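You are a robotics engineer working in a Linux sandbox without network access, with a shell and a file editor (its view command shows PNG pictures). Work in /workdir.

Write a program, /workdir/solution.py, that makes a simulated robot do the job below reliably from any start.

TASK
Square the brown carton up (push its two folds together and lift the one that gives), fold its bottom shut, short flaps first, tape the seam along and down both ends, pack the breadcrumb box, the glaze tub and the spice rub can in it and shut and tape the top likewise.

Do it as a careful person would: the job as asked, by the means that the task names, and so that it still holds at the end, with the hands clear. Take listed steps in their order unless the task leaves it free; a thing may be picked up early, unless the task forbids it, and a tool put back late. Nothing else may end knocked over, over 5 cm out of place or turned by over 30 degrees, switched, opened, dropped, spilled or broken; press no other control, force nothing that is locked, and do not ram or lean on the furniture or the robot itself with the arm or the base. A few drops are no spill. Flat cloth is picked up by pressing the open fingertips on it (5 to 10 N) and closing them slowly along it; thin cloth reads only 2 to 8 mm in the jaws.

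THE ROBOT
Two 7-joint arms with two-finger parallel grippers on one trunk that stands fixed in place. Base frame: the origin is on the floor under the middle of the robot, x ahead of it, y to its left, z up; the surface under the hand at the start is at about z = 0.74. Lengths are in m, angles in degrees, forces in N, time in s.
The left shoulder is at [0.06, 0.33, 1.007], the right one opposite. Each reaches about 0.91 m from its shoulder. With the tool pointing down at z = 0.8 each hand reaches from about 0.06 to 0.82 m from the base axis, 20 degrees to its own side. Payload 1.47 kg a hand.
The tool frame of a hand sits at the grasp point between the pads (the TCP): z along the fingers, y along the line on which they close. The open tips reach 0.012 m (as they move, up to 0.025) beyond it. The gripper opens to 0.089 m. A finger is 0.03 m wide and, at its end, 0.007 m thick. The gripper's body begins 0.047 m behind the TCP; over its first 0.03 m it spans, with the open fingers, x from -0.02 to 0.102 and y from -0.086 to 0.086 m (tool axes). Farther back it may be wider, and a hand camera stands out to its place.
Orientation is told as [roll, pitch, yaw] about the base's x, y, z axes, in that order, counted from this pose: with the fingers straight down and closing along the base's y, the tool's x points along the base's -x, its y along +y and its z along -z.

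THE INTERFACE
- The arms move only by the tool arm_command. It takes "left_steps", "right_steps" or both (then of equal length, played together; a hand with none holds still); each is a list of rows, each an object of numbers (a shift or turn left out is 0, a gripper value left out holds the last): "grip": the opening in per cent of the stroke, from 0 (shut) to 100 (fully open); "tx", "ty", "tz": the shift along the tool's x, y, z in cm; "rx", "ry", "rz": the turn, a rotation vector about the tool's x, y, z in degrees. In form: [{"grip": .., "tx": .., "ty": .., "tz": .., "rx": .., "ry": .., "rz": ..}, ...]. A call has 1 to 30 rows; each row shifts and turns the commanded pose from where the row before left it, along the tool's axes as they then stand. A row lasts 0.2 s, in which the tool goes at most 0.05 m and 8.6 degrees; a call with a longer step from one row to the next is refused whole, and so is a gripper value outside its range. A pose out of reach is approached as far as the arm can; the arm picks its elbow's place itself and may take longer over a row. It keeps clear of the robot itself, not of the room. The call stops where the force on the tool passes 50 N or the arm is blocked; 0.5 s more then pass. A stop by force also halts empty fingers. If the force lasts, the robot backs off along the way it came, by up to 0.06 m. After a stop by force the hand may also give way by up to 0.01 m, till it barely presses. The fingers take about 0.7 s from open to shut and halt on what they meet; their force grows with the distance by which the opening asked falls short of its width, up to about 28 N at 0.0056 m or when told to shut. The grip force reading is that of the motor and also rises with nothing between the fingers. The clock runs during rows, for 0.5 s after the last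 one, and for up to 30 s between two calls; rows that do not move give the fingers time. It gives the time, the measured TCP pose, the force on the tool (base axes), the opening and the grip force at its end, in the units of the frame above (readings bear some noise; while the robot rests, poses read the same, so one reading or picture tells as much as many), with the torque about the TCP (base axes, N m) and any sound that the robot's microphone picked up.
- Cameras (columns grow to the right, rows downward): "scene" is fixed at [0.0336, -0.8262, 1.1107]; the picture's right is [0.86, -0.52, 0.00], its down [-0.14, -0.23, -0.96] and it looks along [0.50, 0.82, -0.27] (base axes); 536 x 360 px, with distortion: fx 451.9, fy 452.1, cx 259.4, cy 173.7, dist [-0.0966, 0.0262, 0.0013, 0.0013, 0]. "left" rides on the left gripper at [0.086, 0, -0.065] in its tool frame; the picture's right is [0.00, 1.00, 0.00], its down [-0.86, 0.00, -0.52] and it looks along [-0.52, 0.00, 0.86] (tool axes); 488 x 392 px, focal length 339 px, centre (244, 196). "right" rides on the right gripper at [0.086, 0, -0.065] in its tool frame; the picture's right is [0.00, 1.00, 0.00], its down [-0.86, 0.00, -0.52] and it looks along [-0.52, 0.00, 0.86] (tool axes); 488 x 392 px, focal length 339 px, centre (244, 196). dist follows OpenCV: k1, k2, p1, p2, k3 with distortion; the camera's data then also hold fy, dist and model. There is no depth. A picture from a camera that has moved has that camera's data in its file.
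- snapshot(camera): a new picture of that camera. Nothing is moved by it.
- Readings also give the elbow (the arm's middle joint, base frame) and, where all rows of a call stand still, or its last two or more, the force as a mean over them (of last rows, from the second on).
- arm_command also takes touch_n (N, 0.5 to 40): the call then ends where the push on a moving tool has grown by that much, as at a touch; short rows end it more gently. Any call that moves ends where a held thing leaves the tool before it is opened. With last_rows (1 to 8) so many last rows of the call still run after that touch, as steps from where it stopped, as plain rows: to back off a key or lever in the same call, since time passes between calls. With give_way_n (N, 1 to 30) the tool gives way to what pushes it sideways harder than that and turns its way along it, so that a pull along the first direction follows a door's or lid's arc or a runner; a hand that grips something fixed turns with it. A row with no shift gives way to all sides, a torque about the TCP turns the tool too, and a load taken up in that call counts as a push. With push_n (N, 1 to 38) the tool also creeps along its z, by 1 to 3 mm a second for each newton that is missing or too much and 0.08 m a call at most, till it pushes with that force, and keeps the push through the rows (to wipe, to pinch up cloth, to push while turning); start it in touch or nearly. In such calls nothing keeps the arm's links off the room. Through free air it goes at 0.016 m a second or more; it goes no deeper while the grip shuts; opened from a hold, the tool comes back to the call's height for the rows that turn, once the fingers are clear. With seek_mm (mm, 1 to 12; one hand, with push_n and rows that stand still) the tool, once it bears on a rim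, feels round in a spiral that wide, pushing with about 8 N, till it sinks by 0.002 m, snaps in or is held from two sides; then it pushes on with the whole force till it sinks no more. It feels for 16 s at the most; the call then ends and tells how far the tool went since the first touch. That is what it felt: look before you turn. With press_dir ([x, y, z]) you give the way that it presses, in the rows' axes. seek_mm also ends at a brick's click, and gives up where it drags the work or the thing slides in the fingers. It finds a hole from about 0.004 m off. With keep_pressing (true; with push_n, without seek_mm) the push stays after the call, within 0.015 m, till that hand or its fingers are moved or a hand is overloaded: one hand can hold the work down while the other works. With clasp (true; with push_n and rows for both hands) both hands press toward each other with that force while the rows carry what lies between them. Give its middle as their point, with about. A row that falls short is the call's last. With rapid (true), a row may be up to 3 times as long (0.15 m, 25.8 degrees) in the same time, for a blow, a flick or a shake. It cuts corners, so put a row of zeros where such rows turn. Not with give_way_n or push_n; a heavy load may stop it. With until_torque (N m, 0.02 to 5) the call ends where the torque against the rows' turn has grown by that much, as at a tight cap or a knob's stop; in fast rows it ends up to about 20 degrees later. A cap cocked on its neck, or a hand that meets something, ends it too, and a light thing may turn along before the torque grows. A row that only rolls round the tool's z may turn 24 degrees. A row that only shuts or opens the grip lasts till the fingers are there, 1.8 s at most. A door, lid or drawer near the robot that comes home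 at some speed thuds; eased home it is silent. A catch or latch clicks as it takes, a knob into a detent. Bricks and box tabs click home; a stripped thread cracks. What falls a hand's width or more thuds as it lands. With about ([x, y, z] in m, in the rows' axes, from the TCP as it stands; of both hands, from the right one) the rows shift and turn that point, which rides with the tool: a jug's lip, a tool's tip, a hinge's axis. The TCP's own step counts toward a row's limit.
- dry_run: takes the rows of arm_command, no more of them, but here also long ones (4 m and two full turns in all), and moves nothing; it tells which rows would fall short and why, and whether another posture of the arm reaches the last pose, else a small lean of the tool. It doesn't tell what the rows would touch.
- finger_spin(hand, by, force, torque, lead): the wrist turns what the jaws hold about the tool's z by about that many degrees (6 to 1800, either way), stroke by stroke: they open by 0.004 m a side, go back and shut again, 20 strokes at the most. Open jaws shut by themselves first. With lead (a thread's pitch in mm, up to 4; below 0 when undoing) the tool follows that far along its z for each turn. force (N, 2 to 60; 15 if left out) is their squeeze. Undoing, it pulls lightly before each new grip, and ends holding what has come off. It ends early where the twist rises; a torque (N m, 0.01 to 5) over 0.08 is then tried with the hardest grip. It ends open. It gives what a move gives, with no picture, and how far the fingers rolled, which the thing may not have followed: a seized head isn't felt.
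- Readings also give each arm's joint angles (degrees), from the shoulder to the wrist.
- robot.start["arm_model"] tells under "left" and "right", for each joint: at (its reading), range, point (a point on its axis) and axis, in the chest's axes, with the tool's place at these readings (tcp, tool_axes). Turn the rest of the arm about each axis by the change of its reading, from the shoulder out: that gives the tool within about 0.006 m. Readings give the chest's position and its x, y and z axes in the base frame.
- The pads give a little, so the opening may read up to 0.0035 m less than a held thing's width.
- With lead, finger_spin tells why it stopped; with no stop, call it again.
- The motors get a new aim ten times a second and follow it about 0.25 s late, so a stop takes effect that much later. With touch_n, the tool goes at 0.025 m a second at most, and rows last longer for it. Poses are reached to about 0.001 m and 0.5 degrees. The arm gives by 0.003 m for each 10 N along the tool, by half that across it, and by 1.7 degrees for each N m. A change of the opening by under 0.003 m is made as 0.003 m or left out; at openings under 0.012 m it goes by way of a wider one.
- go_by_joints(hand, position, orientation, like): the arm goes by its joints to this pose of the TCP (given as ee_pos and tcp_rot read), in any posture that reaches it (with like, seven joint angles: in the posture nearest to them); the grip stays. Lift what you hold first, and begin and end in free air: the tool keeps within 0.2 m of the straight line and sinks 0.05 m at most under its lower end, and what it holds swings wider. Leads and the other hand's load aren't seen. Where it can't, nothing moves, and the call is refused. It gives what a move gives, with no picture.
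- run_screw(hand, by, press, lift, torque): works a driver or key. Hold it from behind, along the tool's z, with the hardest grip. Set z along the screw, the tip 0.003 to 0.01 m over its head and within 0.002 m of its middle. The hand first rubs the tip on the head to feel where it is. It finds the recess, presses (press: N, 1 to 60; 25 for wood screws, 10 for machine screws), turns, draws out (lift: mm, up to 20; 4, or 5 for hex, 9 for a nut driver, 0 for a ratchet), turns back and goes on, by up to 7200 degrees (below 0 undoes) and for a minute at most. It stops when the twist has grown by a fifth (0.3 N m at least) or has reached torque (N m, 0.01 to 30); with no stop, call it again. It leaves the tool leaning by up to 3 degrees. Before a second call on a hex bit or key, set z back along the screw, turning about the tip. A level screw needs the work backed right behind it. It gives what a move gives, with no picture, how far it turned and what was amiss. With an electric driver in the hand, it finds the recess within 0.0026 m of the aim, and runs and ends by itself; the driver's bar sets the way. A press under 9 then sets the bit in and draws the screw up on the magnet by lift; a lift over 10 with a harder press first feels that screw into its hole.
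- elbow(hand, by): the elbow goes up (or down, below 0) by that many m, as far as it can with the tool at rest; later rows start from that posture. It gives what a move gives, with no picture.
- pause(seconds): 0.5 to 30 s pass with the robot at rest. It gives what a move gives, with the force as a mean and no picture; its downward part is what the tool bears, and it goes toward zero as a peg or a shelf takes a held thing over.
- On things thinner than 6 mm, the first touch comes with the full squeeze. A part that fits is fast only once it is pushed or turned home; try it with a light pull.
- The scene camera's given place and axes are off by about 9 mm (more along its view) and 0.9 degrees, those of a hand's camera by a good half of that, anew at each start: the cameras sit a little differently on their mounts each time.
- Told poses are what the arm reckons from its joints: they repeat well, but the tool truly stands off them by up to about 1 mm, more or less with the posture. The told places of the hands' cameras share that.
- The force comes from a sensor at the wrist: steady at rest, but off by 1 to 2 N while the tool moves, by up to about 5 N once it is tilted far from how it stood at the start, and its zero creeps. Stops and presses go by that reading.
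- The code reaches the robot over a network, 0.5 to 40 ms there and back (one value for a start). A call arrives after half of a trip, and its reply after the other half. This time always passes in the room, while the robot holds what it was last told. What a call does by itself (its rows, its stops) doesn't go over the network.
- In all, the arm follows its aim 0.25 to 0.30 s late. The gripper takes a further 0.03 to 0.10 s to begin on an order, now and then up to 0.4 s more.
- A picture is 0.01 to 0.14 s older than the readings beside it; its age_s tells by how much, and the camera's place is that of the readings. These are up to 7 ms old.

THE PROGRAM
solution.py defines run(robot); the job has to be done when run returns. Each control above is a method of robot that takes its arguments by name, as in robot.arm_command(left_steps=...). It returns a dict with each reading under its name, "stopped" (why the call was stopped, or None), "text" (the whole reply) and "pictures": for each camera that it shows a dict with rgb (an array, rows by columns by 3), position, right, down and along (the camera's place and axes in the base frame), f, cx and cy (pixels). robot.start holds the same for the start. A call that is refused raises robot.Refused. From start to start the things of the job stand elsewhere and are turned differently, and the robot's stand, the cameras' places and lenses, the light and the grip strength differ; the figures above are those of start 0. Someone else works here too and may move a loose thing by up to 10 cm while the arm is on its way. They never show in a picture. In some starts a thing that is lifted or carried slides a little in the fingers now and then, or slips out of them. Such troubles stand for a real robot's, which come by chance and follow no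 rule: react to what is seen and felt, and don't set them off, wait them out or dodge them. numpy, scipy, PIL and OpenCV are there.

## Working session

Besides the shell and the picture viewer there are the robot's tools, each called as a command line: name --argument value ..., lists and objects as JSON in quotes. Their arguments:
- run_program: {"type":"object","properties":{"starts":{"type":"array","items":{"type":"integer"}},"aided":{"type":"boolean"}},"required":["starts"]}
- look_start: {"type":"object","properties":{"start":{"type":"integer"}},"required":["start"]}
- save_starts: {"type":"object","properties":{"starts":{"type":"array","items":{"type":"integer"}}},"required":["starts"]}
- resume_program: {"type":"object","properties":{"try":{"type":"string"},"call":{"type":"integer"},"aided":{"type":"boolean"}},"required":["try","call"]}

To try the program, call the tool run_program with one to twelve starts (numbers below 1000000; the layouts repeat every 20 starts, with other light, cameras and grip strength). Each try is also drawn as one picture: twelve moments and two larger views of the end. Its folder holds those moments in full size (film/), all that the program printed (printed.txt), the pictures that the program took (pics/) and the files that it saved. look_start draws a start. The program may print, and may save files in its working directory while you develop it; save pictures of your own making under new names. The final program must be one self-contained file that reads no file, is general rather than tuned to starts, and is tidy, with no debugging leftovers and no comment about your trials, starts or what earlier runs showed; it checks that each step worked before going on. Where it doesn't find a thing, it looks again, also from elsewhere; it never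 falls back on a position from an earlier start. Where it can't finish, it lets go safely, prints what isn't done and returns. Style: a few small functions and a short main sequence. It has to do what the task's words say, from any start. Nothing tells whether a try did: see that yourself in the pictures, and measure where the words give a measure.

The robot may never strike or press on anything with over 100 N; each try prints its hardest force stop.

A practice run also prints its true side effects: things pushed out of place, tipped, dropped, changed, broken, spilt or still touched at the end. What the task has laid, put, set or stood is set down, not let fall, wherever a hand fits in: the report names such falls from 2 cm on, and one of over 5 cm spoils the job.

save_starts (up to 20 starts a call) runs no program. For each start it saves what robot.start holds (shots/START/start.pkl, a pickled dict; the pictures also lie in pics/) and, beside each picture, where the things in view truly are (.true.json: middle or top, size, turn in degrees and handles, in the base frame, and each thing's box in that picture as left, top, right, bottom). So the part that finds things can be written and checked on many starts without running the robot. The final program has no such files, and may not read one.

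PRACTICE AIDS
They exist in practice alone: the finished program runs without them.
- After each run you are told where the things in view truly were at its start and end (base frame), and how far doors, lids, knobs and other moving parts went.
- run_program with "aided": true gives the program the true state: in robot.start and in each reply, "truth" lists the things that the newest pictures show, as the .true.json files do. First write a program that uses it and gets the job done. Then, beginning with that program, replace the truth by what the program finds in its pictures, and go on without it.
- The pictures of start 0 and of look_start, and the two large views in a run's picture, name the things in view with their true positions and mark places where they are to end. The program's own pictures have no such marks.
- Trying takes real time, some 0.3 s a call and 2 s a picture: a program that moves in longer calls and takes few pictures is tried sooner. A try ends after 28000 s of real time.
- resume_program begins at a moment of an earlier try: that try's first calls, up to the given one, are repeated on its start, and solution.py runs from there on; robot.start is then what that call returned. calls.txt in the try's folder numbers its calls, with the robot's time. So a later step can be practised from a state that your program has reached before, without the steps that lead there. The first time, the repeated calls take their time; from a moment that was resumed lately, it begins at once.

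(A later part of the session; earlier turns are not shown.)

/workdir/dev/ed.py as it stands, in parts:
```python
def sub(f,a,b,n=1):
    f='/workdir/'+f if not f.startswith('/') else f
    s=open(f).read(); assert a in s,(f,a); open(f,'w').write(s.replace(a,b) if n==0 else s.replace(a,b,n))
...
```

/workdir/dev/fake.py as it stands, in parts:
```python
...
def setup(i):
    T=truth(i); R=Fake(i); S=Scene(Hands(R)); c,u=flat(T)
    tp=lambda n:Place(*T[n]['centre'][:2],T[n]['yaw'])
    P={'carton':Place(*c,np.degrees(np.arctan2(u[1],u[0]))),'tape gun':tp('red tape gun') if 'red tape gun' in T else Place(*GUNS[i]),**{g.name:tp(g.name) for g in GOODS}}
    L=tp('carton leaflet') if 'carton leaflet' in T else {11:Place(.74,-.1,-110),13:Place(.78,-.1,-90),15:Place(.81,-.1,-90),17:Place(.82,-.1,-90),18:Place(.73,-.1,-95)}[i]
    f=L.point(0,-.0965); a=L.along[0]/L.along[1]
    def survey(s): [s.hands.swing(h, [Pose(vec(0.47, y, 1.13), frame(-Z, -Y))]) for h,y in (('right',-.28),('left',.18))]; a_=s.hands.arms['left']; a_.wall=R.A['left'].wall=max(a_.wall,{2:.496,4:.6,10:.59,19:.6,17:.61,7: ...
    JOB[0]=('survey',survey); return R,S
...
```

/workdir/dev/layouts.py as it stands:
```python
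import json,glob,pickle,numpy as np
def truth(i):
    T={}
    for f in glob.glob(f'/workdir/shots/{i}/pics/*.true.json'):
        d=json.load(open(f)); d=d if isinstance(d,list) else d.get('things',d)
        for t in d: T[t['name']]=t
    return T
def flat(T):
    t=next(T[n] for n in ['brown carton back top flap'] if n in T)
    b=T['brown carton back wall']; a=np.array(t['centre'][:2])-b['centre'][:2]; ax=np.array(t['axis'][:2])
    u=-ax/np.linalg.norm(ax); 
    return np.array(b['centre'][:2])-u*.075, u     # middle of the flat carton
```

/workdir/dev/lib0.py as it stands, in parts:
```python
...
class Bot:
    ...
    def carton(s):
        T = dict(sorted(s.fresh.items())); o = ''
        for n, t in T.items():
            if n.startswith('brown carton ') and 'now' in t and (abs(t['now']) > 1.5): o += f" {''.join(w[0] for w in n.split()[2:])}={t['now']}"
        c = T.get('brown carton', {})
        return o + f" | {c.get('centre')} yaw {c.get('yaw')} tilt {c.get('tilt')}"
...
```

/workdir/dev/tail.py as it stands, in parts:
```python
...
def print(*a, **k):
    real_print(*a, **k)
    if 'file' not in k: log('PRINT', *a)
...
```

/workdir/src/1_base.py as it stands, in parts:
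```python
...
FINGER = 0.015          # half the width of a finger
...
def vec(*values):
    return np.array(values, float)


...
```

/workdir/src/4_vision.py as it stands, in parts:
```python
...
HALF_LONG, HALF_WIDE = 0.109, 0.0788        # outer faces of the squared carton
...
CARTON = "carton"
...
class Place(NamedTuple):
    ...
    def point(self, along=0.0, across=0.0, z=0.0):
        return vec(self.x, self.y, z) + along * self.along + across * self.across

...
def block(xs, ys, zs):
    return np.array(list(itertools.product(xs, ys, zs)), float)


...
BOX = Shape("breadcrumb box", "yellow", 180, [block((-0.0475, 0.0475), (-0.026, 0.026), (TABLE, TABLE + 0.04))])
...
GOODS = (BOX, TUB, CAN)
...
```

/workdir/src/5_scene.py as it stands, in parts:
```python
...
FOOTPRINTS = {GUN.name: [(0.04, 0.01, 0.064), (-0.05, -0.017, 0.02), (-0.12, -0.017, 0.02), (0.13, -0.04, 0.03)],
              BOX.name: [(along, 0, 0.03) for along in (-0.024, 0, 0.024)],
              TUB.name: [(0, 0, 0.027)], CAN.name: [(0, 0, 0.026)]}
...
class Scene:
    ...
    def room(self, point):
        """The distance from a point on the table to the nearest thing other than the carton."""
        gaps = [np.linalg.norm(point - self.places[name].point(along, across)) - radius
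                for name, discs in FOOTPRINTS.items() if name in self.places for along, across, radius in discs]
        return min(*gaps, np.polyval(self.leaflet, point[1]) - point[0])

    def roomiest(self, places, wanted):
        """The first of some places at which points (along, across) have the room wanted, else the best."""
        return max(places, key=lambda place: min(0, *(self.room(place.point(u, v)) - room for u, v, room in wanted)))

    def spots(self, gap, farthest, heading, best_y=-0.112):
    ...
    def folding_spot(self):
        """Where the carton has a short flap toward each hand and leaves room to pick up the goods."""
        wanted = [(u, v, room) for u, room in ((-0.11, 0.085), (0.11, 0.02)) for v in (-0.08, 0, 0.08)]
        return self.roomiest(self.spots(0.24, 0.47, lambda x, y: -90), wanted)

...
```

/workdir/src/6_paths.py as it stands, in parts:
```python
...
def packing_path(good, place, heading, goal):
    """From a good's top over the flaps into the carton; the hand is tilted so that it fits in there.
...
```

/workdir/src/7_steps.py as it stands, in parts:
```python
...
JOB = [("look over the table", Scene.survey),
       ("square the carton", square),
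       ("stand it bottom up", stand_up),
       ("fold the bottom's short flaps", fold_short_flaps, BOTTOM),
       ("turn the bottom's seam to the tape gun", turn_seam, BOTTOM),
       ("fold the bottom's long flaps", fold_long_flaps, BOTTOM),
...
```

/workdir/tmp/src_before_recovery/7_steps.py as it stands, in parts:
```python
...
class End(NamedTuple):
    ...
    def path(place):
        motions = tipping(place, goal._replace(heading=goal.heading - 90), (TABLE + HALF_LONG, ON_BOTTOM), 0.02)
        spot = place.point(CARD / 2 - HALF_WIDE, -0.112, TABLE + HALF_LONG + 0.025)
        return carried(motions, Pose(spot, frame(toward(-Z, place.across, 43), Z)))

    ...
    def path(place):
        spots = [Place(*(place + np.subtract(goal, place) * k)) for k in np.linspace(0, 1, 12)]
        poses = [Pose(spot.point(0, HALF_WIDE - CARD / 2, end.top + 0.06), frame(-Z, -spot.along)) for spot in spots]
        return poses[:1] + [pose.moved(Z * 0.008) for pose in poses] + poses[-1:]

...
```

```bash
cd /workdir && cat dev/fake.py dev/go.py dev/ed.py dev/s.sh; ls dev
```

```text
"""kinematic stand-in for the robot: checks code and postures over the 20 layouts"""
import warnings; warnings.simplefilter('ignore')
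import sys,pickle,glob,time,traceback
sys.path.insert(0,'/workdir/dev')
from layouts import truth,flat
for f in sorted(glob.glob('/workdir/src/*.py')): exec(compile(open(f).read(),f,'exec'))
import os; VERB=os.environ.get('V'); LIM=float(os.environ.get('LIM',4)); STEPS=eval(os.environ.get('STEPS','range(99)'))
GUNS={0:(.45,-.43,10),2:(.40,-.46,10),4:(.53,-.40,10),6:(.54,-.44,10),8:(.42,-.42,20),10:(.42,-.4,10),11:(.47,-.42,36),16:(.47,-.40,10),17:(.55,-.40,10),18:(.5,-.45,20),19:(.55,-.36,10)}
class Fake:
    class Refused(Exception): pass
    def __init__(s,i):
        s.start=pickle.load(open(f'/workdir/shots/{i}/start.pkl','rb')); s.A={h:Arm(s.start,h) for h in HANDS}
        s.q={h:np.array(s.start[h+'_joint angles']) for h in HANDS}; s.P={h:s.A[h].forward(s.q[h])[0] for h in HANDS}; s.t=0; s.near=s.handle=1; s.gun=0; s.why={}; s.worst={h:0 for h in HANDS}; s.g=dict(left=.089,right=.089)
        s.start=dict(s.start,**s.reply())
    def reply(s):
        r=dict(t=s.t,stopped=None,text='heard: rip, rip, rip, rip, rip')
        for h in HANDS:
            r[h+'_ee_pos']=s.P[h].p; r[h+'_tcp_rot']=Rotation.from_matrix(s.P[h].R@TOOL_DOWN).as_euler('xyz',degrees=True)
            r[h+'_joint angles']=s.q[h]; r[h+'_wrist_force']=s.P[h].p*0+np.random.randn(3)*30; r[h+'_grip_width']=s.g[h]
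        return r
    def arm_command(s,**k):
        for i in range(30):
            for h,r in [(h,k[h+'_steps'][i]) for h in HANDS if i<len(k.get(h+'_steps',[]))]:
                d=vec(r['tx'],r['ty'],r['tz'])/100; w=vec(r['rx'],r['ry'],r['rz']); assert np.linalg.norm(d)<=.05 and np.linalg.norm(w)<=8.6
                P=s.P[h]; s.P[h]=Pose(P.p+P.R@d,P.R@Rotation.from_rotvec(w,degrees=True).as_matrix())
                q=s.A[h].solve(s.P[h],s.q[h],.03)
                if q is None: raise Trouble(f'{h} out of reach at {s.P[h].p.round(3)} q={s.q[h].round()}')
                s.q[h]=q; s.see(h,'rows')
        s.t+=.5+.2*max(len(k.get(h+'_steps',[])) for h in HANDS); return s.reply()
    def pause(s,seconds): s.t+=seconds; return s.reply()
    def see(s,h,how):
        A=s.A[h]; q=s.q[h]; w=A.strain(q)
        def body(h):
            P,pts,ax=s.A[h].forward(s.q[h]); wr=P.p-.25*P.R[:,2]
            return np.vstack([P.p-np.outer(np.linspace(.07,.25,6),P.R[:,2]),np.linspace(pts[5],pts[3],8)])
        d=np.linalg.norm(body('left')[:,None]-body('right'),axis=2).min()
        if d<s.near: s.near=d; s.nearwhy=(np.unravel_index(np.linalg.norm(body('left')[:,None]-body('right'),axis=2).argmin(),(14,14)),s.P['left'].p.round(2),s.P['right'].p.round(2),s.q['left'].round(),s.q['right'].round())
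        if h=='right' and any(f.name=='run_gun' for f in traceback.extract_stack()) or s.gun:
            P,pts,ax=s.A['right'].forward(s.q['right']); e=P.p-.118*P.R[:,0]-pts[2]; s.handle=min(s.handle,np.linalg.norm(e-ax[2]*(e@ax[2])))
        if w>s.worst[h]:
            _,pts,ax=A.forward(q); s.worst[h]=w
            fn=[f.name+':'+str(f.lineno) for f in traceback.extract_stack() if 'src/' in f.filename]
            s.why[h]=f"{how} {'>'.join(fn[:4])} p={s.P[h].p.round(2)} q={q.round().astype(int)} elbow y={pts[3][1]:.2f} z={pts[3][2]:.2f} out={(pts[3]+.1*ax[3])[1]:.3f}"
    def go_by_joints(s,hand,position,orientation,like):
        s.t+=1+np.abs(s.q[hand]-like).max()/60; s.q[hand]=np.array(like); s.P[hand]=s.A[hand].forward(s.q[hand])[0]; s.see(hand,'joints'); return s.reply()
def setup(i):
    T=truth(i); R=Fake(i); S=Scene(Hands(R)); c,u=flat(T)
    tp=lambda n:Place(*T[n]['centre'][:2],T[n]['yaw'])
    P={'carton':Place(*c,np.degrees(np.arctan2(u[1],u[0]))),'tape gun':tp('red tape gun') if 'red tape gun' in T else Place(*GUNS[i]),**{g.name:tp(g.name) for g in GOODS}}
    L=tp('carton leaflet') if 'carton leaflet' in T else {11:Place(.74,-.1,-110),13:Place(.78,-.1,-90),15:Place(.81,-.1,-90),17:Place(.82,-.1,-90),18:Place(.73,-.1,-95)}[i]
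    f=L.point(0,-.0965); a=L.along[0]/L.along[1]
    def survey(s): [s.hands.swing(h, [Pose(vec(0.47, y, 1.13), frame(-Z, -Y))]) for h,y in (('right',-.28),('left',.18))]; a_=s.hands.arms['left']; a_.wall=R.A['left'].wall=max(a_.wall,{2:.496,4:.6,10:.59,19:.6,17:.61,7:.55,8:.55,1:.55}.get(i,0)); s.views_from(OUTLOOKS); s.places=P; s.leaflet=vec(a,f[0]-a*f[1])
    JOB[0]=('survey',survey); return R,S
Scene.view=lambda s,h:None
Scene.identify=lambda s,v,shapes:s.shapes.__setitem__(shapes[0].name,shapes[0]) or True
gun_sag=lambda *a:4
colour_map=lambda *a:0
seam_line=lambda v,place,top:(place,1)
best_fit=lambda v,shapes,starts:(1,shapes[0],starts[0])
refine=lambda v,sh,p:p
tints=lambda v:(1,1,1)
class V0:
    def sample(s,l,g): return np.ones(99)
Scene.view=lambda s,h:V0()
Hands.take=lambda s,h,*a:s.carrying.__setitem__(h,0)
Hands.press=lambda s,h,d,*a,**k:s.shift(h,d*.01)
def pinch(hands,poses_at,gaps,way,n): hands.move(poses_at(0),step=.005); return 0
real_postures=Arm.postures
NAMES='J1 J2 J3 J4 J5 J6 J7 straight J4hi wrist swivel low in wall pole'.split()
def terms(A,joints):
    _, points, axes = A.forward(joints); housing = points[3] + 0.1 * axes[3]
    return f"q={joints.round().astype(int)} p={A.forward(joints)[0].p.round(2)} out={housing[1]:.3f}/{A.wall:.2f} ey={points[3][1]:.2f} ez={points[3][2]:.2f}"
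def explain(A,path,now):
    global MOST_STRAIN
    keep=MOST_STRAIN; MOST_STRAIN=300; F=real_postures(A,path,now); MOST_STRAIN=keep; o=''
    for st,q in F[:2]:
        poses=path[:1]
        for pose in path[1:]: poses+=poses[-1].line_to(pose,poses[-1].steps_to(pose,.05,12))
        w=(0,q); sw=A.swing_strain(now,q)
        for P in poses:
            q=A.solve(P,q)
            if q is None: break
            if A.strain(q)>w[0]: w=(A.strain(q),q)
        o+=f'\n        best {st:.0f} swing {sw:.0f} {terms(A,w[1])}'
    return o or ' none'
real_swing=Hands.swing
def swing(s,hand,path):
    try: real_swing(s,hand,path)
    except Trouble as e: raise Trouble(str(e)+explain(s.arms[hand],path,s.joints(hand)))
Hands.swing=swing
real_choice=packing_choice; CH=[]
def packing_choice(scene,good,*a):
    t=time.process_time(); r=real_choice(scene,good,*a); assert r,good.name; CH.append(f"{good.name[0]}({scene.places[good.name].x:.2f},{scene.places[good.name].y:.2f}){r[0][0].upper()}{r[1]:.0f}>{r[2].heading:.0f}/{time.process_time()-t:.0f}s"); return r
def one(i):
    CH.clear(); return one_(i)+(' '+' '.join(CH) if VERB or os.environ.get('CH') else '')
def one_(i):
    R,S=setup(i); o=f'{i:2d}'
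    for n,(name,step,*args) in enumerate(JOB):
        R.worst={h:0 for h in HANDS}; R.near=R.handle=1
        if n not in STEPS: break
        for _ in range(6):
            try: step(S,*args); break
            except Trouble as e: o+=f'\n     [{name}: {e}]'; R.q={h:np.array(R.start[h+'_joint angles']) for h in HANDS}; R.P={h:R.A[h].forward(R.q[h])[0] for h in HANDS}; S.hands.aim=dict(R.P); S.hands.reading=R.reply(); return o
        w=max(R.worst.values())
        h=HANDS[R.worst["right"]==w]
        if w>LIM: o+=f'\n   {n}{h[0]} {w:.0f} {R.why[h]}' if VERB else f' {n}{h[0].upper()}:{w:.0f}'
        if R.near<.115: o+=f' {n}near{R.near:.2f}'+(str(R.nearwhy) if VERB else '')
        if R.handle<.16: o+=f' {n}gun{R.handle:.3f}'
        if n==0: o+=' S=%.2f %.2f F=%.2f %.2f W=%.2f %.2f %.0f'%(*S.squaring_spot()[:2],*S.folding_spot()[:2],*S.taping_spot(TOP.leftmost))
    return o+f' t={R.t:.0f}'
if __name__=='__main__':
    from multiprocessing import Pool
    for r in Pool(2).imap(one,[int(a) for a in sys.argv[1:]] or range(20)): print(r,flush=True)
"""go.py [last=N] [snap=1,2] [rows=N] [halt=0] [from=RUN:STEP] -> solution.py with the dev tail"""
import sys,glob,pickle,base64,ast
a=dict(x.split('=') for x in sys.argv[1:]); first,state,n0=0,'',0
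if 'from' in a:
    run,first=a['from'].split(':'); first=int(first); d=glob.glob(f'/workdir/runs/{run}*')[0]
    raw=open(f'{d}/state{first:02d}.pkl','rb').read(); n0=pickle.loads(raw)['n']; state=base64.b64encode(raw).decode(); print('resume',d.split('/')[-1],'call',n0)
s=''.join(open(f).read() for f in sorted(glob.glob('/workdir/src/*.py')))
if 'exp' in a: s+=open('/workdir/dev/'+a['exp']+'.py').read()+f"\nJOB[{first}]=('experiment',experiment)\n"; a['last']=first
s+=f"\nN0={n0}; FIRST={first}; LAST={a.get('last',99)}; SNAP=[{a.get('snap','')}]; SNAP_ROWS={a.get('rows',1)}; CHUNK={a.get('chunk',99)}; HALT={a.get('halt',1)}; END_SNAP={a.get('end',1)}; REFUSED_COUNTS=0; EYE={a.get('eye',0)}; SHOWS={a.get('shows',1)}; STATE='{state}'\n"+open('/workdir/dev/tail.py').read()
ast.parse(s); open('/workdir/solution.py','w').write(s)
def sub(f,a,b,n=1):
    f='/workdir/'+f if not f.startswith('/') else f
    s=open(f).read(); assert a in s,(f,a); open(f,'w').write(s.replace(a,b) if n==0 else s.replace(a,b,n))
B,A,C,V,S,P,T,M=[f'src/{n}.py' for n in '1_base 2_arms 3_camera 4_vision 5_scene 6_paths 7_steps 8_main'.split()]
#!/bin/bash
/workdir/dev/lg.sh "$1" "${2:-====}" 400 | grep -v "${3:-withdraw\|swing\|ready}" | sed 's/ [bflr][bt]=-\?[01]\b//g; s/ w0.0//g; s/snap scene//; s/ [lr]W=[0-9]*//g; s/ from \[[^]]*\]//; s/ ([0-9]* views [0-9.]*s)//; s/F\[-\?\.\?[0-9]\? \?-\?0\?\.[0-9]\? -\?0\?\.[0-9]\? -\?0\?\.[0-9]\?\]//g; s/F\[-\?0\?\.[0-9]\? -\?0\?\.[0-9]\? -\?0\?\.[0-9]\?\]//g; s/left=/l/; s/right=/r/; s/  */ /g' | cut -c1-${4:-200}
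cal_test.py
cam.py
col_test.py
crop.py
e1.py
e10.py
e11.py
e12.py
e13.py
e14.py
e15.py
e16.py
e17.py
e18.py
e2.py
e3.py
e4.py
e5.py
e6.py
e7.py
e8.py
e9.py
ed.py
fake.py
fit_test.py
fold.py
go.py
gun.py
insp.py
kin.py
last.sh
layouts.py
lg.sh
lib0.py
mk.sh
plan0.py
rl.py
s.sh
scan1.py
scan2.py
scan3.py
scan4.py
scan5.py
scan6.py
scan7.py
scan8.py
scanlib.py
sheet.py
src.py
t_seam.py
t_survey.py
tail.py
tl.py
x1.py
```

```bash
cd /workdir && cat dev/tail.py && cat > dev/t_fits.py <<'EOF'
import sys; sys.path.insert(0,'/workdir/dev')
src=open('/workdir/dev/fake.py').read().split("if __name__=='__main__'")[0]
exec(src)
for i in range(20):
    R,S=setup(i); JOB[0][1](S); S.places[CARTON]=S.folding_spot(); c=S.places[CARTON]
    o=f'{i} C=({c.x:.2f},{c.y:.2f})'
    for good in GOODS:
        seen=S.places[good.name]; o+=f' | {good.name[0]}({seen.x:.2f},{seen.y:.2f}) '
        for h in ([seen.heading,seen.heading+180] if good is BOX else range(-180,180,45)):
            grasp=packing_path(good,seen,h,c)[0]
            fingers = grasp.p + block((-FINGER, FINGER), (-0.045, 0.045), [0]) @ grasp.R.T
            f=min(S.room(vec(*p[:2],0)) for p in fingers)
            body = np.vstack([block((-0.022, 0.022), (-0.078, 0.078), [-0.055]), block([0.105], (-0.03, 0.03), [-0.07]),
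                      block([-0.04], (-0.03, 0.03), [-0.14])]) @ grasp.R.T + grasp.p - c.point()
            b=((np.abs(body @ c.along) > HALF_LONG + 0.008) | (np.abs(body @ c.across) > HALF_WIDE + 0.04)).all()
            o+=('+' if b and f>.003 else 'f' if b else 'b' if f>.003 else 'x')
        del S.places[good.name]
    print(o)
EOF
python3 dev/t_fits.py
```

```text
# ================================================================ dev tail
import base64, pickle, traceback, time
from PIL import Image
np.set_printoptions(precision=3, suppress=True, linewidth=250)
LOG = open('log.txt', 'w'); TRUTH = {}; ARMS = {}; LASTQ = {}; DEV = dict(n=N0, step=-1, fit=0)
def log(*a): print(*a, file=LOG, flush=True)
def where():
    fs = [f for f in traceback.extract_stack() if f.name not in ('where', 'call', 'run', '<lambda>', 'move', 'wrapped', 'best_fit', 'attempt', '__exit__', 'approach', 'making') and f.filename == __file__]
    return '>'.join(f.name for f in fs if f.name != 'tape' or f is fs[0])
def carton_truth(T):
    o = ''
    walls = [T.get(n) for n in ('brown carton', 'brown carton back wall', 'brown carton left wall', 'brown carton right wall')]
    c = [None if w is None else np.array(w['centre']) for w in walls]
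    mid = (c[0] + c[1]) / 2 if c[0] is not None and c[1] is not None else (c[2] + c[3]) / 2 if c[2] is not None and c[3] is not None else None
    if mid is not None: o += f' mid={mid}'
    if walls[0]: o += f" yaw={walls[0].get('yaw')} tilt={walls[0].get('tilt')}"
    o += ' ' + ' '.join(''.join(w[0] for w in n.split()[2:-1]) + ('W' if 'wall' in n else '') + '=%.0f' % t['now'] for n, t in sorted(T.items()) if 'now' in t and n.startswith('brown'))
    return o
def truth_of(name, T):
    if name == 'carton': return carton_truth(T)
    return ' '.join(f"{t['centre']} yaw={t.get('yaw')} tilt={t.get('tilt')}" for n, t in T.items() if name in n and 'centre' in t)
class Proxy:
    def __init__(s, robot): s.r = robot; s.Refused = robot.Refused; s.start = dict(robot.start)
    def __getattr__(s, name):
        def call(**k):
            rows = max(len(k.get(h + '_steps', [])) for h in HANDS)
            if DEV['step'] in SNAP and rows > CHUNK and not any(w in where() for w in ('withdraw', 'ready', 'find')):
                for i in range(0, rows, CHUNK):
                    r = call(**{a: b[i:i + CHUNK] if a.endswith('_steps') else b for a, b in k.items()})
                    if r['stopped']: break
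                return r
            try: r = getattr(s.r, name)(**k)
            except s.r.Refused as e:
                DEV['n'] += REFUSED_COUNTS; log('   REFUSED', name, where(), str(e)[:300]); raise
            DEV['n'] += 1
            if name == 'snapshot':
                TRUTH.clear(); TRUTH.update({t['name']: t for t in r.get('truth') or []})
                log(DEV['n'], 'snap', k['camera'], *([carton_truth(TRUTH)] if k['camera'] == 'scene' else [])); return r
            opts = {a: (len(b) if a.endswith('steps') else b) for a, b in k.items() if a not in ('position', 'orientation', 'like')}
            o = f"{DEV['n']} {r['t']:.1f} {where()} " + ' '.join(f"{a.replace('_steps', '')}={b}" for a, b in opts.items())
            for h in HANDS:
                o += f" |{h[0].upper()} {np.array(r[h + '_ee_pos'])} F{np.round(r[h + '_wrist_force'], 1)} w{r[h + '_grip_width'] * 1000:.1f}"
                q = np.array(r[h + '_joint angles']); st = ARMS[h].strain(q)
                if len(k.get(h + '_steps', [])) > 1 and h in LASTQ and not r['stopped']:
                    e = LASTQ[h]; W = ARMS[h].forward(e)[0]
                    for row in k[h + '_steps']:
                        W = Pose(W.p + W.R @ vec(row['tx'], row['ty'], row['tz']) / 100, W.R @ Rotation.from_rotvec([row['rx'], row['ry'], row['rz']], degrees=True).as_matrix())
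                        e = None if e is None else ARMS[h].solve(W, e, .04)
                    if e is None or np.abs(e - q).max() > 7: o += f" DEVIATES from{LASTQ[h].round().astype(int)} emu{None if e is None else e.round().astype(int)} real{q.round().astype(int)}"
                LASTQ[h] = q
                if st > 6 and DEV['step']: o += f' STRAIN{st:.0f}'
                if name == 'go_by_joints' and k['hand'] == h or st > 6 and DEV['step'] or r['stopped'] and 'block' in r['stopped']: o += f" q{np.round(r[h + '_joint angles']).astype(int)}"
            if 'run_gun' in where() or 'steady' in where():
                Pr = Pose(np.array(r['right_ee_pos']), Rotation.from_euler('xyz', r['right_tcp_rot'], degrees=True).as_matrix() @ TOOL_DOWN); pl = DEV['scene'].places['carton']; d = Pr.p + Pr.R @ ROLLER - pl.point()
                o += f" ROLLER {d @ pl.along * 1000:.0f} {(d[2] - (BOTTOM if DEV['step'] < 9 else TOP).top) * 1000:.0f} e{np.degrees(np.arctan2(-Pr.R[2, 0], -Pr.R[:, 0] @ pl.along)):.0f}"
            if where().endswith(('take>shift', 'take')): o += f" GRIP{max(r['left_grip_force'], r['right_grip_force'])}"
            notes = [l for l in r['text'].split('\n') if not l.startswith(('t:', 'left_', 'right_', 'chest', 'stops so', 'left joints allow', 'right joints allow', 'stopped'))]
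            log(o.replace('  ', ' ').replace('[ ', '['), *([f"STOP {r['stopped']}"] if r['stopped'] else []), *[n[:200] for n in notes])
            if name == 'arm_command' and DEV['step'] in SNAP and not EYE and rows >= SNAP_ROWS and not any(w in where() for w in ('withdraw', 'ready', 'find')): s.snapshot(camera='scene')
            if EYE and rows >= EYE and DEV['step'] in SNAP and 'scene' in DEV:
                for h in list(DEV['scene'].hands.carrying):
                    s.snapshot(camera=h); g = TRUTH.get('red tape gun')
                    if g: Pr = Pose(np.array(r['right_ee_pos']), Rotation.from_euler('xyz', r['right_tcp_rot'], degrees=True).as_matrix() @ TOOL_DOWN); log('   INHAND', (Pr.R.T @ (g['centre'] - Pr.p) * 1000).round(), g.get('yaw'), g.get('tilt'), 'T', np.round(Pr.R.T @ r['right_wrist_torque'], 2))
            return r
        return call
real_fit = best_fit
def best_fit(views, shapes, starts):
    t0 = time.process_time(); fit, shape, place = real_fit(views, shapes, starts)
    if shape is None: log('   FIT none', shapes[0].name); return fit, shape, place
    DEV['fit'] += 1
    log(f"   FIT#{DEV['fit']} {where()} {shape.name}[{[s is shape for s in shapes].index(True)}/{len(shapes)}] {fit:.2f} {np.array(place)} from {np.array(starts[0])} ({len(views)} views {time.process_time() - t0:.1f}s) TRUE {truth_of(shape.name, TRUTH)}")
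    if len(views) < 7 or fit < .9:
        ims = []
        for v in views[-4:]:
            im = v.rgb.copy(); cv2.drawContours(im, cv2.findContours((silhouette(v, shape, place) == 2).astype(np.uint8), cv2.RETR_LIST, cv2.CHAIN_APPROX_NONE)[0], -1, (0, 255, 255), 1); ims.append(im)
        Image.fromarray(np.hstack(ims)).save(f"fit{DEV['fit']:02d}.jpg", quality=88)
        pickle.dump([(v.hand, {k: x for k, x in v.picture.items()}) for v in views] + [dict(TRUTH), tuple(starts[0])], open(f"fit{DEV['fit']:02d}.pkl", 'wb'))
    return fit, shape, place
real_seam = seam_line
def seam_line(view, place, top):
    r = real_seam(view, place, top); DEV['fit'] += 1; log(f"   SEAM#{DEV['fit']} {r[1]:.3f} {np.array(r[0])} from {np.array(place)} TRUE {carton_truth(TRUTH)}")
    pickle.dump([(view.hand, dict(view.picture)), dict(TRUTH), tuple(place)], open(f"fit{DEV['fit']:02d}.pkl", 'wb')); return r
real_sag = gun_sag
def gun_sag(before, after, tool):
    r = real_sag(before, after, tool); g = TRUTH.get('red tape gun') or {}; log('   SAG', r, 'TRUE tilt', g.get('tilt')); return r
real_sample = View.sample
def sample(view, layer, grid):
    r = real_sample(view, layer, grid)
    if len(grid) == 36 or len(grid) == 35:
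        DEV['fit'] += 1; log(f"   INSIDE#{DEV['fit']}", np.sum(r > .5), *[np.sum(real_sample(view, colour_map(view, g.colour), grid) > .5) for g in GOODS]); Image.fromarray(view.rgb).save(f"inside{DEV['fit']:02d}.jpg", quality=90)
    if len(grid) == 6:
        DEV['fit'] += 1; log(f"   TAPE#{DEV['fit']}", np.round(np.linalg.norm(np.median(r[:, :3], axis=1) - np.median(r[:, 3:], axis=1), axis=1), 2)); im = view.rgb.copy()
        for u, v in view.project(np.array(grid)).reshape(-1, 2): cv2.circle(im, (int(u + .5), int(v + .5)), 1, (0, 0, 255), -1)
        Image.fromarray(im).save(f"tape{DEV['fit']:02d}.png")
    return r
View.sample = sample
def freeze(v):
    return ('Place', tuple(v)) if isinstance(v, Place) else ('Shape', tuple(v)) if isinstance(v, Shape) else v if isinstance(v, Counter) else {k: freeze(x) for k, x in v.items()} if isinstance(v, dict) else v
def thaw(v):
    if isinstance(v, Counter): return v
    if isinstance(v, tuple) and v and isinstance(v[0], str) and v[0] == 'Shape': return {s.name: s for s in (GUN, *GOODS)}.get(v[1][0]) or Shape(*v[1])
    return Place(*v[1]) if isinstance(v, tuple) and v and isinstance(v[0], str) and v[0] == 'Place' else {k: thaw(x) for k, x in v.items()} if isinstance(v, dict) else v
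def tape_shows(scene, end, side):
    """Tells whether tape, which is yellower than card or gleams, covers one half of the seam and runs down that end."""
    place = scene.places[FLAT.name]
    pose = eye_pose(place.point(side * 0.235, z=1.13), place.point(side * 0.09, z=0.86), 90 + side * 65)
    scene.hands.ready({"right": [pose]}, grip=100)
    view = scene.view("right")
    place = refine([view], end.shape(*SHUT), place)
    spots = [(along, end.top) for along in (0.01, 0.035, 0.06, 0.085)] + [(HALF_LONG, end.top - z) for z in (0.018, 0.032)]
    grid = [[place.point(side * along, across, z) for across in (-0.008, 0, 0.008, -0.055, -0.045, 0.045, 0.055)]
            for along, z in spots]
    _, yellow, light = tints(view)
    looks = view.sample(np.dstack([yellow, np.log(light) / 2]), grid)
    return np.all(np.linalg.norm(np.median(looks[:, :3], axis=1) - np.median(looks[:, 3:], axis=1), axis=1) > 0.1)


real_tape = tape
def tape(scene, end):
    real_tape(scene, end)
    if SHOWS:
        for side in (1, -1):
            try: tape_shows(scene, end, side)
            except Trouble as e: log('   TAPE view failed', e)
for n in (6, 18): JOB[n] = (JOB[n][0], tape, JOB[n][2]) if JOB[n][1] is real_tape else JOB[n]
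class Until(BaseException): pass
def dev_step(n, step):
    def wrapped(scene, *args):
        if n < FIRST: return
        if n == FIRST and STATE and DEV['step'] < 0:
            st = pickle.loads(base64.b64decode(STATE)); vars(scene).update(thaw(st['scene'])); scene.hands.clear = st['clear']; scene.hands.arms['left'].wall = st.get('wall', .5)
        DEV['scene'] = scene; DEV['step'] = n; ARMS['left'].wall = scene.hands.arms['left'].wall
        if n == 1: log('WALL', ARMS['left'].wall, 'LEAFLET', scene.leaflet)
        if DEV.get('saved') != n: DEV['saved'] = n; pickle.dump(dict(n=DEV['n'], scene=freeze({k: v for k, v in vars(scene).items() if k != 'hands'}), clear=scene.hands.clear, wall=scene.hands.arms['left'].wall,
                         model={k: scene.hands.robot.start[k] for k in ('arm_model', 'chest position')}), open(f'state{n:02d}.pkl', 'wb'))
        if n > LAST: raise Until
        log(f'==== {n} {JOB[n][0]} (after call {DEV["n"]})')
        try: return step(scene, *args)
        except Exception as e:
            log('!!!!', repr(e), '' if isinstance(e, Trouble) else traceback.format_exc()); HALT and print('!!', n, repr(e)[:150])
            if HALT: scene.hands.robot.snapshot(camera='scene'); raise Until
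            raise
        finally:
            if n and END_SNAP: scene.hands.robot.snapshot(camera='scene')
    return wrapped
for n, job in enumerate(JOB): JOB[n] = (job[0], dev_step(n, job[1]), *job[2:])
real_print = print
def print(*a, **k):
    real_print(*a, **k)
    if 'file' not in k: log('PRINT', *a)
real_run = run
def run(robot):
    robot = Proxy(robot)
    if STATE: robot.start.update(pickle.loads(base64.b64decode(STATE))['model'])
    ARMS.update({h: Arm(robot.start, h) for h in HANDS})
    try: real_run(robot)
    except Until: pass
0 C=(0.37,-0.11) | b(0.25,0.15) ++ | g(0.48,0.17) ++++++++ | s(0.39,0.21) ++++++++
1 C=(0.41,-0.13) | b(0.47,0.09) ++ | g(0.63,0.36) ffffffff | s(0.36,0.25) ++++++++
2 C=(0.36,-0.12) | b(0.27,0.13) ++ | g(0.44,0.13) ++++++++ | s(0.43,0.24) ++++++++
3 C=(0.46,-0.13) | b(0.41,0.24) ++ | g(0.40,0.09) ++bb++++ | s(0.60,0.10) ++b+++++
4 C=(0.46,-0.11) | b(0.52,0.40) ++ | g(0.53,0.20) ++++++++ | s(0.38,0.39) ++++++++
5 C=(0.40,-0.14) | b(0.39,0.12) ++ | g(0.49,0.09) ++b+++++ | s(0.60,0.22) +fff+fff
6 C=(0.42,-0.12) | b(0.47,0.24) ++ | g(0.36,0.10) ++b+++++ | s(0.57,0.25) ++++++++
7 C=(0.35,-0.11) | b(0.49,0.18) ++ | g(0.32,0.25) ++++++++ | s(0.44,0.33) ++++++++
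8 C=(0.38,-0.11) | b(0.50,0.17) ++ | g(0.51,0.29) ++++++++ | s(0.38,0.24) ++++++++
9 C=(0.43,-0.14) | b(0.36,0.12) ++ | g(0.51,0.12) ++++++++ | s(0.34,0.24) ++++++++
10 C=(0.35,-0.11) | b(0.27,0.25) ++ | g(0.41,0.37) ++++++++ | s(0.55,0.33) +fff+fff
11 C=(0.39,-0.11) | b(0.32,0.18) ++ | g(0.53,0.21) ++++++++ | s(0.64,0.27) ++++++++
12 C=(0.47,-0.12) | b(0.47,0.11) ++ | g(0.45,0.20) ++++++++ | s(0.67,0.19) ++++++++
13 C=(0.44,-0.16) | b(0.42,0.08) ++ | g(0.57,0.11) ++++++++ | s(0.49,0.22) ++++++++
14 C=(0.40,-0.11) | b(0.60,0.26) ++ | g(0.45,0.16) ++++++++ | s(0.28,0.26) ++++++++
15 C=(0.47,-0.13) | b(0.34,0.10) ++ | g(0.39,0.20) ++++++++ | s(0.56,0.23) ++++++++
16 C=(0.39,-0.13) | b(0.51,0.21) ++ | g(0.30,0.21) ++++++++ | s(0.32,0.09) ++b+++++
17 C=(0.47,-0.11) | b(0.51,0.35) ++ | g(0.70,0.24) +fff+fff | s(0.58,0.17) ++++++++
18 C=(0.39,-0.11) | b(0.31,0.14) ++ | g(0.44,0.14) ++++++++ | s(0.36,0.24) ++++++++
19 C=(0.46,-0.11) | b(0.54,0.36) ++ | g(0.37,0.25) ++++++++ | s(0.49,0.27) ++++++++
```

```bash
cd /workdir && python3 - <<'EOF'
exec(open('dev/ed.py').read())
sub(S,'''        """The distance from a point on the table to the nearest thing other than the carton."""
        gaps = [np.linalg.norm(point - self.places[name].point(along, across)) - radius
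                for name, discs in FOOTPRINTS.items() if name in self.places for along, across, radius in discs]
        return min(*gaps, np.polyval(self.leaflet, point[1]) - point[0])
''','''        """The distance from a point on the table to the tape gun or the nearest good."""
        return min(np.linalg.norm(point - self.places[name].point(along, across)) - radius
                   for name, discs in FOOTPRINTS.items() if name in self.places for along, across, radius in discs)
''')
sub(S,'''        return max(places, key=lambda place: min(0, *(self.room(place.point(u, v)) - room for u, v, room in wanted)))
''','''        def spare(point, room):
            return min(self.room(point), np.polyval(self.leaflet, point[1]) - point[0], room) - room

        return max(places, key=lambda place: min(spare(place.point(u, v), room) for u, v, room in wanted))
''')
EOF
time CH=1 python3 dev/fake.py
```

```text
 0 S=0.39 -0.11 F=0.37 -0.11 W=0.40 -0.05 -157 6R:5 6gun0.144 8L:11 10near0.09 18R:4 18gun0.151 t=663 b(0.25,0.15)R-13>180/4s g(0.48,0.17)L-90>90/4s s(0.39,0.21)L-45>-90/0s
 1 S=0.44 -0.17 F=0.41 -0.13 W=0.44 -0.11 -167 6R:4 10near0.08 18R:4 t=663 b(0.47,0.09)L10>0/0s g(0.63,0.36)L90>90/4s s(0.36,0.25)L-45>-90/0s
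 2 S=0.38 -0.11 F=0.36 -0.12 W=0.39 -0.06 -157 1L:5 6R:5 6gun0.141 8L:14 10near0.09 16L:5 18R:4 18gun0.148 t=653 b(0.27,0.13)L66>0/3s g(0.44,0.13)L-90>90/5s s(0.43,0.24)L-45>-90/0s
 3 S=0.48 -0.11 F=0.46 -0.13 W=0.49 -0.11 -172 10near0.09 t=630 b(0.41,0.24)L-94>0/0s g(0.40,0.09)L0>90/4s s(0.60,0.10)L-45>-90/0s
 4 S=0.48 -0.11 F=0.46 -0.11 W=0.49 -0.11 -172 10near0.09 t=636 b(0.52,0.40)L-6>0/3s g(0.53,0.20)L-45>90/0s s(0.38,0.39)L-45>-90/0s
 5 S=0.42 -0.16 F=0.40 -0.14 W=0.43 -0.10 -164 6R:4 10near0.08 18R:5 18gun0.158 t=639 b(0.39,0.12)L56>0/0s g(0.49,0.09)L-45>90/6s s(0.60,0.22)L-45>-90/0s
 6 S=0.44 -0.11 F=0.42 -0.12 W=0.45 -0.11 -168 2L:6 10near0.09 11L:7 13L:5 18R:4 t=648 b(0.47,0.24)L-7>-180/3s g(0.36,0.10)L-45>90/0s s(0.57,0.25)L-90>-90/3s
 7 S=0.37 -0.11 F=0.35 -0.11 W=0.38 -0.03 -153 2R:5 6R:5 6gun0.135 8L:7 10near0.09 18L:5 18gun0.149 t=652 b(0.49,0.18)L96>0/0s g(0.32,0.25)L-45>90/6s s(0.44,0.33)L-45>-90/0s
 8 S=0.40 -0.11 F=0.38 -0.11 W=0.41 -0.07 -160 1L:7 6R:5 6gun0.158 10near0.09 18R:5 18gun0.158 t=649 b(0.50,0.17)L-14>-180/3s g(0.51,0.29)L0>90/5s s(0.38,0.24)L-45>-90/0s
 9 S=0.45 -0.13 F=0.43 -0.14 W=0.47 -0.11 -170 10near0.08 t=634 b(0.36,0.12)L74>0/0s g(0.51,0.12)L0>90/6s s(0.34,0.24)L-45>-90/0s
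10 S=0.37 -0.11 F=0.35 -0.11 W=0.38 -0.03 -153 2R:5 6R:5 6gun0.136 8L:7 10near0.09 11R:4 18L:5 18gun0.155 t=663 b(0.27,0.25)R12>0/3s g(0.41,0.37)L0>90/6s s(0.55,0.33)L-45>-90/0s
11 S=0.41 -0.11 F=0.39 -0.11 W=0.43 -0.10 -165 1R:5 6R:4 6gun0.160 8L:4 10near0.09 18R:5 18gun0.151 t=653 b(0.32,0.18)L-178>0/3s g(0.53,0.21)L0>90/5s s(0.64,0.27)L-45>-90/0s
12 S=0.52 -0.15 F=0.47 -0.12 W=0.49 -0.11 -172 10near0.09 t=632 b(0.47,0.11)L9>0/0s g(0.45,0.20)L90>90/5s s(0.67,0.19)L-45>-90/0s
13 S=0.46 -0.19 F=0.44 -0.16 W=0.47 -0.12 -171 10near0.06 t=657 b(0.42,0.08)L53>0/1s g(0.57,0.11)L-45>90/7s s(0.49,0.22)L-90>-90/4s
14 S=0.42 -0.11 F=0.40 -0.11 W=0.43 -0.10 -165 6R:4 10near0.10 13L:5 18R:5 18gun0.154 t=652 b(0.60,0.26)L-118>0/0s g(0.45,0.16)L-90>90/1s s(0.28,0.26)L0>-90/5s
15 S=0.49 -0.11 F=0.47 -0.13 W=0.49 -0.11 -172 10near0.08 t=654 b(0.34,0.10)L-181>0/4s g(0.39,0.20)L0>90/6s s(0.56,0.23)L-45>-90/0s
16 S=0.41 -0.11 F=0.39 -0.13 W=0.42 -0.07 -161 6R:4 10near0.08 18R:5 18gun0.154 t=640 b(0.51,0.21)L146>0/3s g(0.30,0.21)L-45>90/6s s(0.32,0.09)L-45>-90/0s
17 S=0.50 -0.11 F=0.47 -0.11 W=0.49 -0.11 -172 10near0.09 t=633 b(0.51,0.35)L-5>-180/4s g(0.70,0.24)L90>90/3s s(0.58,0.17)L-45>-90/0s
18 S=0.41 -0.12 F=0.39 -0.11 W=0.42 -0.09 -163 6R:4 10near0.09 18R:5 18gun0.158 t=643 b(0.31,0.14)L98>0/0s g(0.44,0.14)L-45>90/0s s(0.36,0.24)L-45>-90/0s
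19 S=0.48 -0.11 F=0.46 -0.11 W=0.49 -0.11 -172 10near0.09 t=640 b(0.54,0.36)L10>-180/1s g(0.37,0.25)L-45>90/1s s(0.49,0.27)L-45>-90/0s
real	6m4.006s
user	11m44.194s
sys	0m0.640s
```

```bash
cd /workdir && python3 dev/go.py halt=0 shows=0
```

```text
(no output)
```

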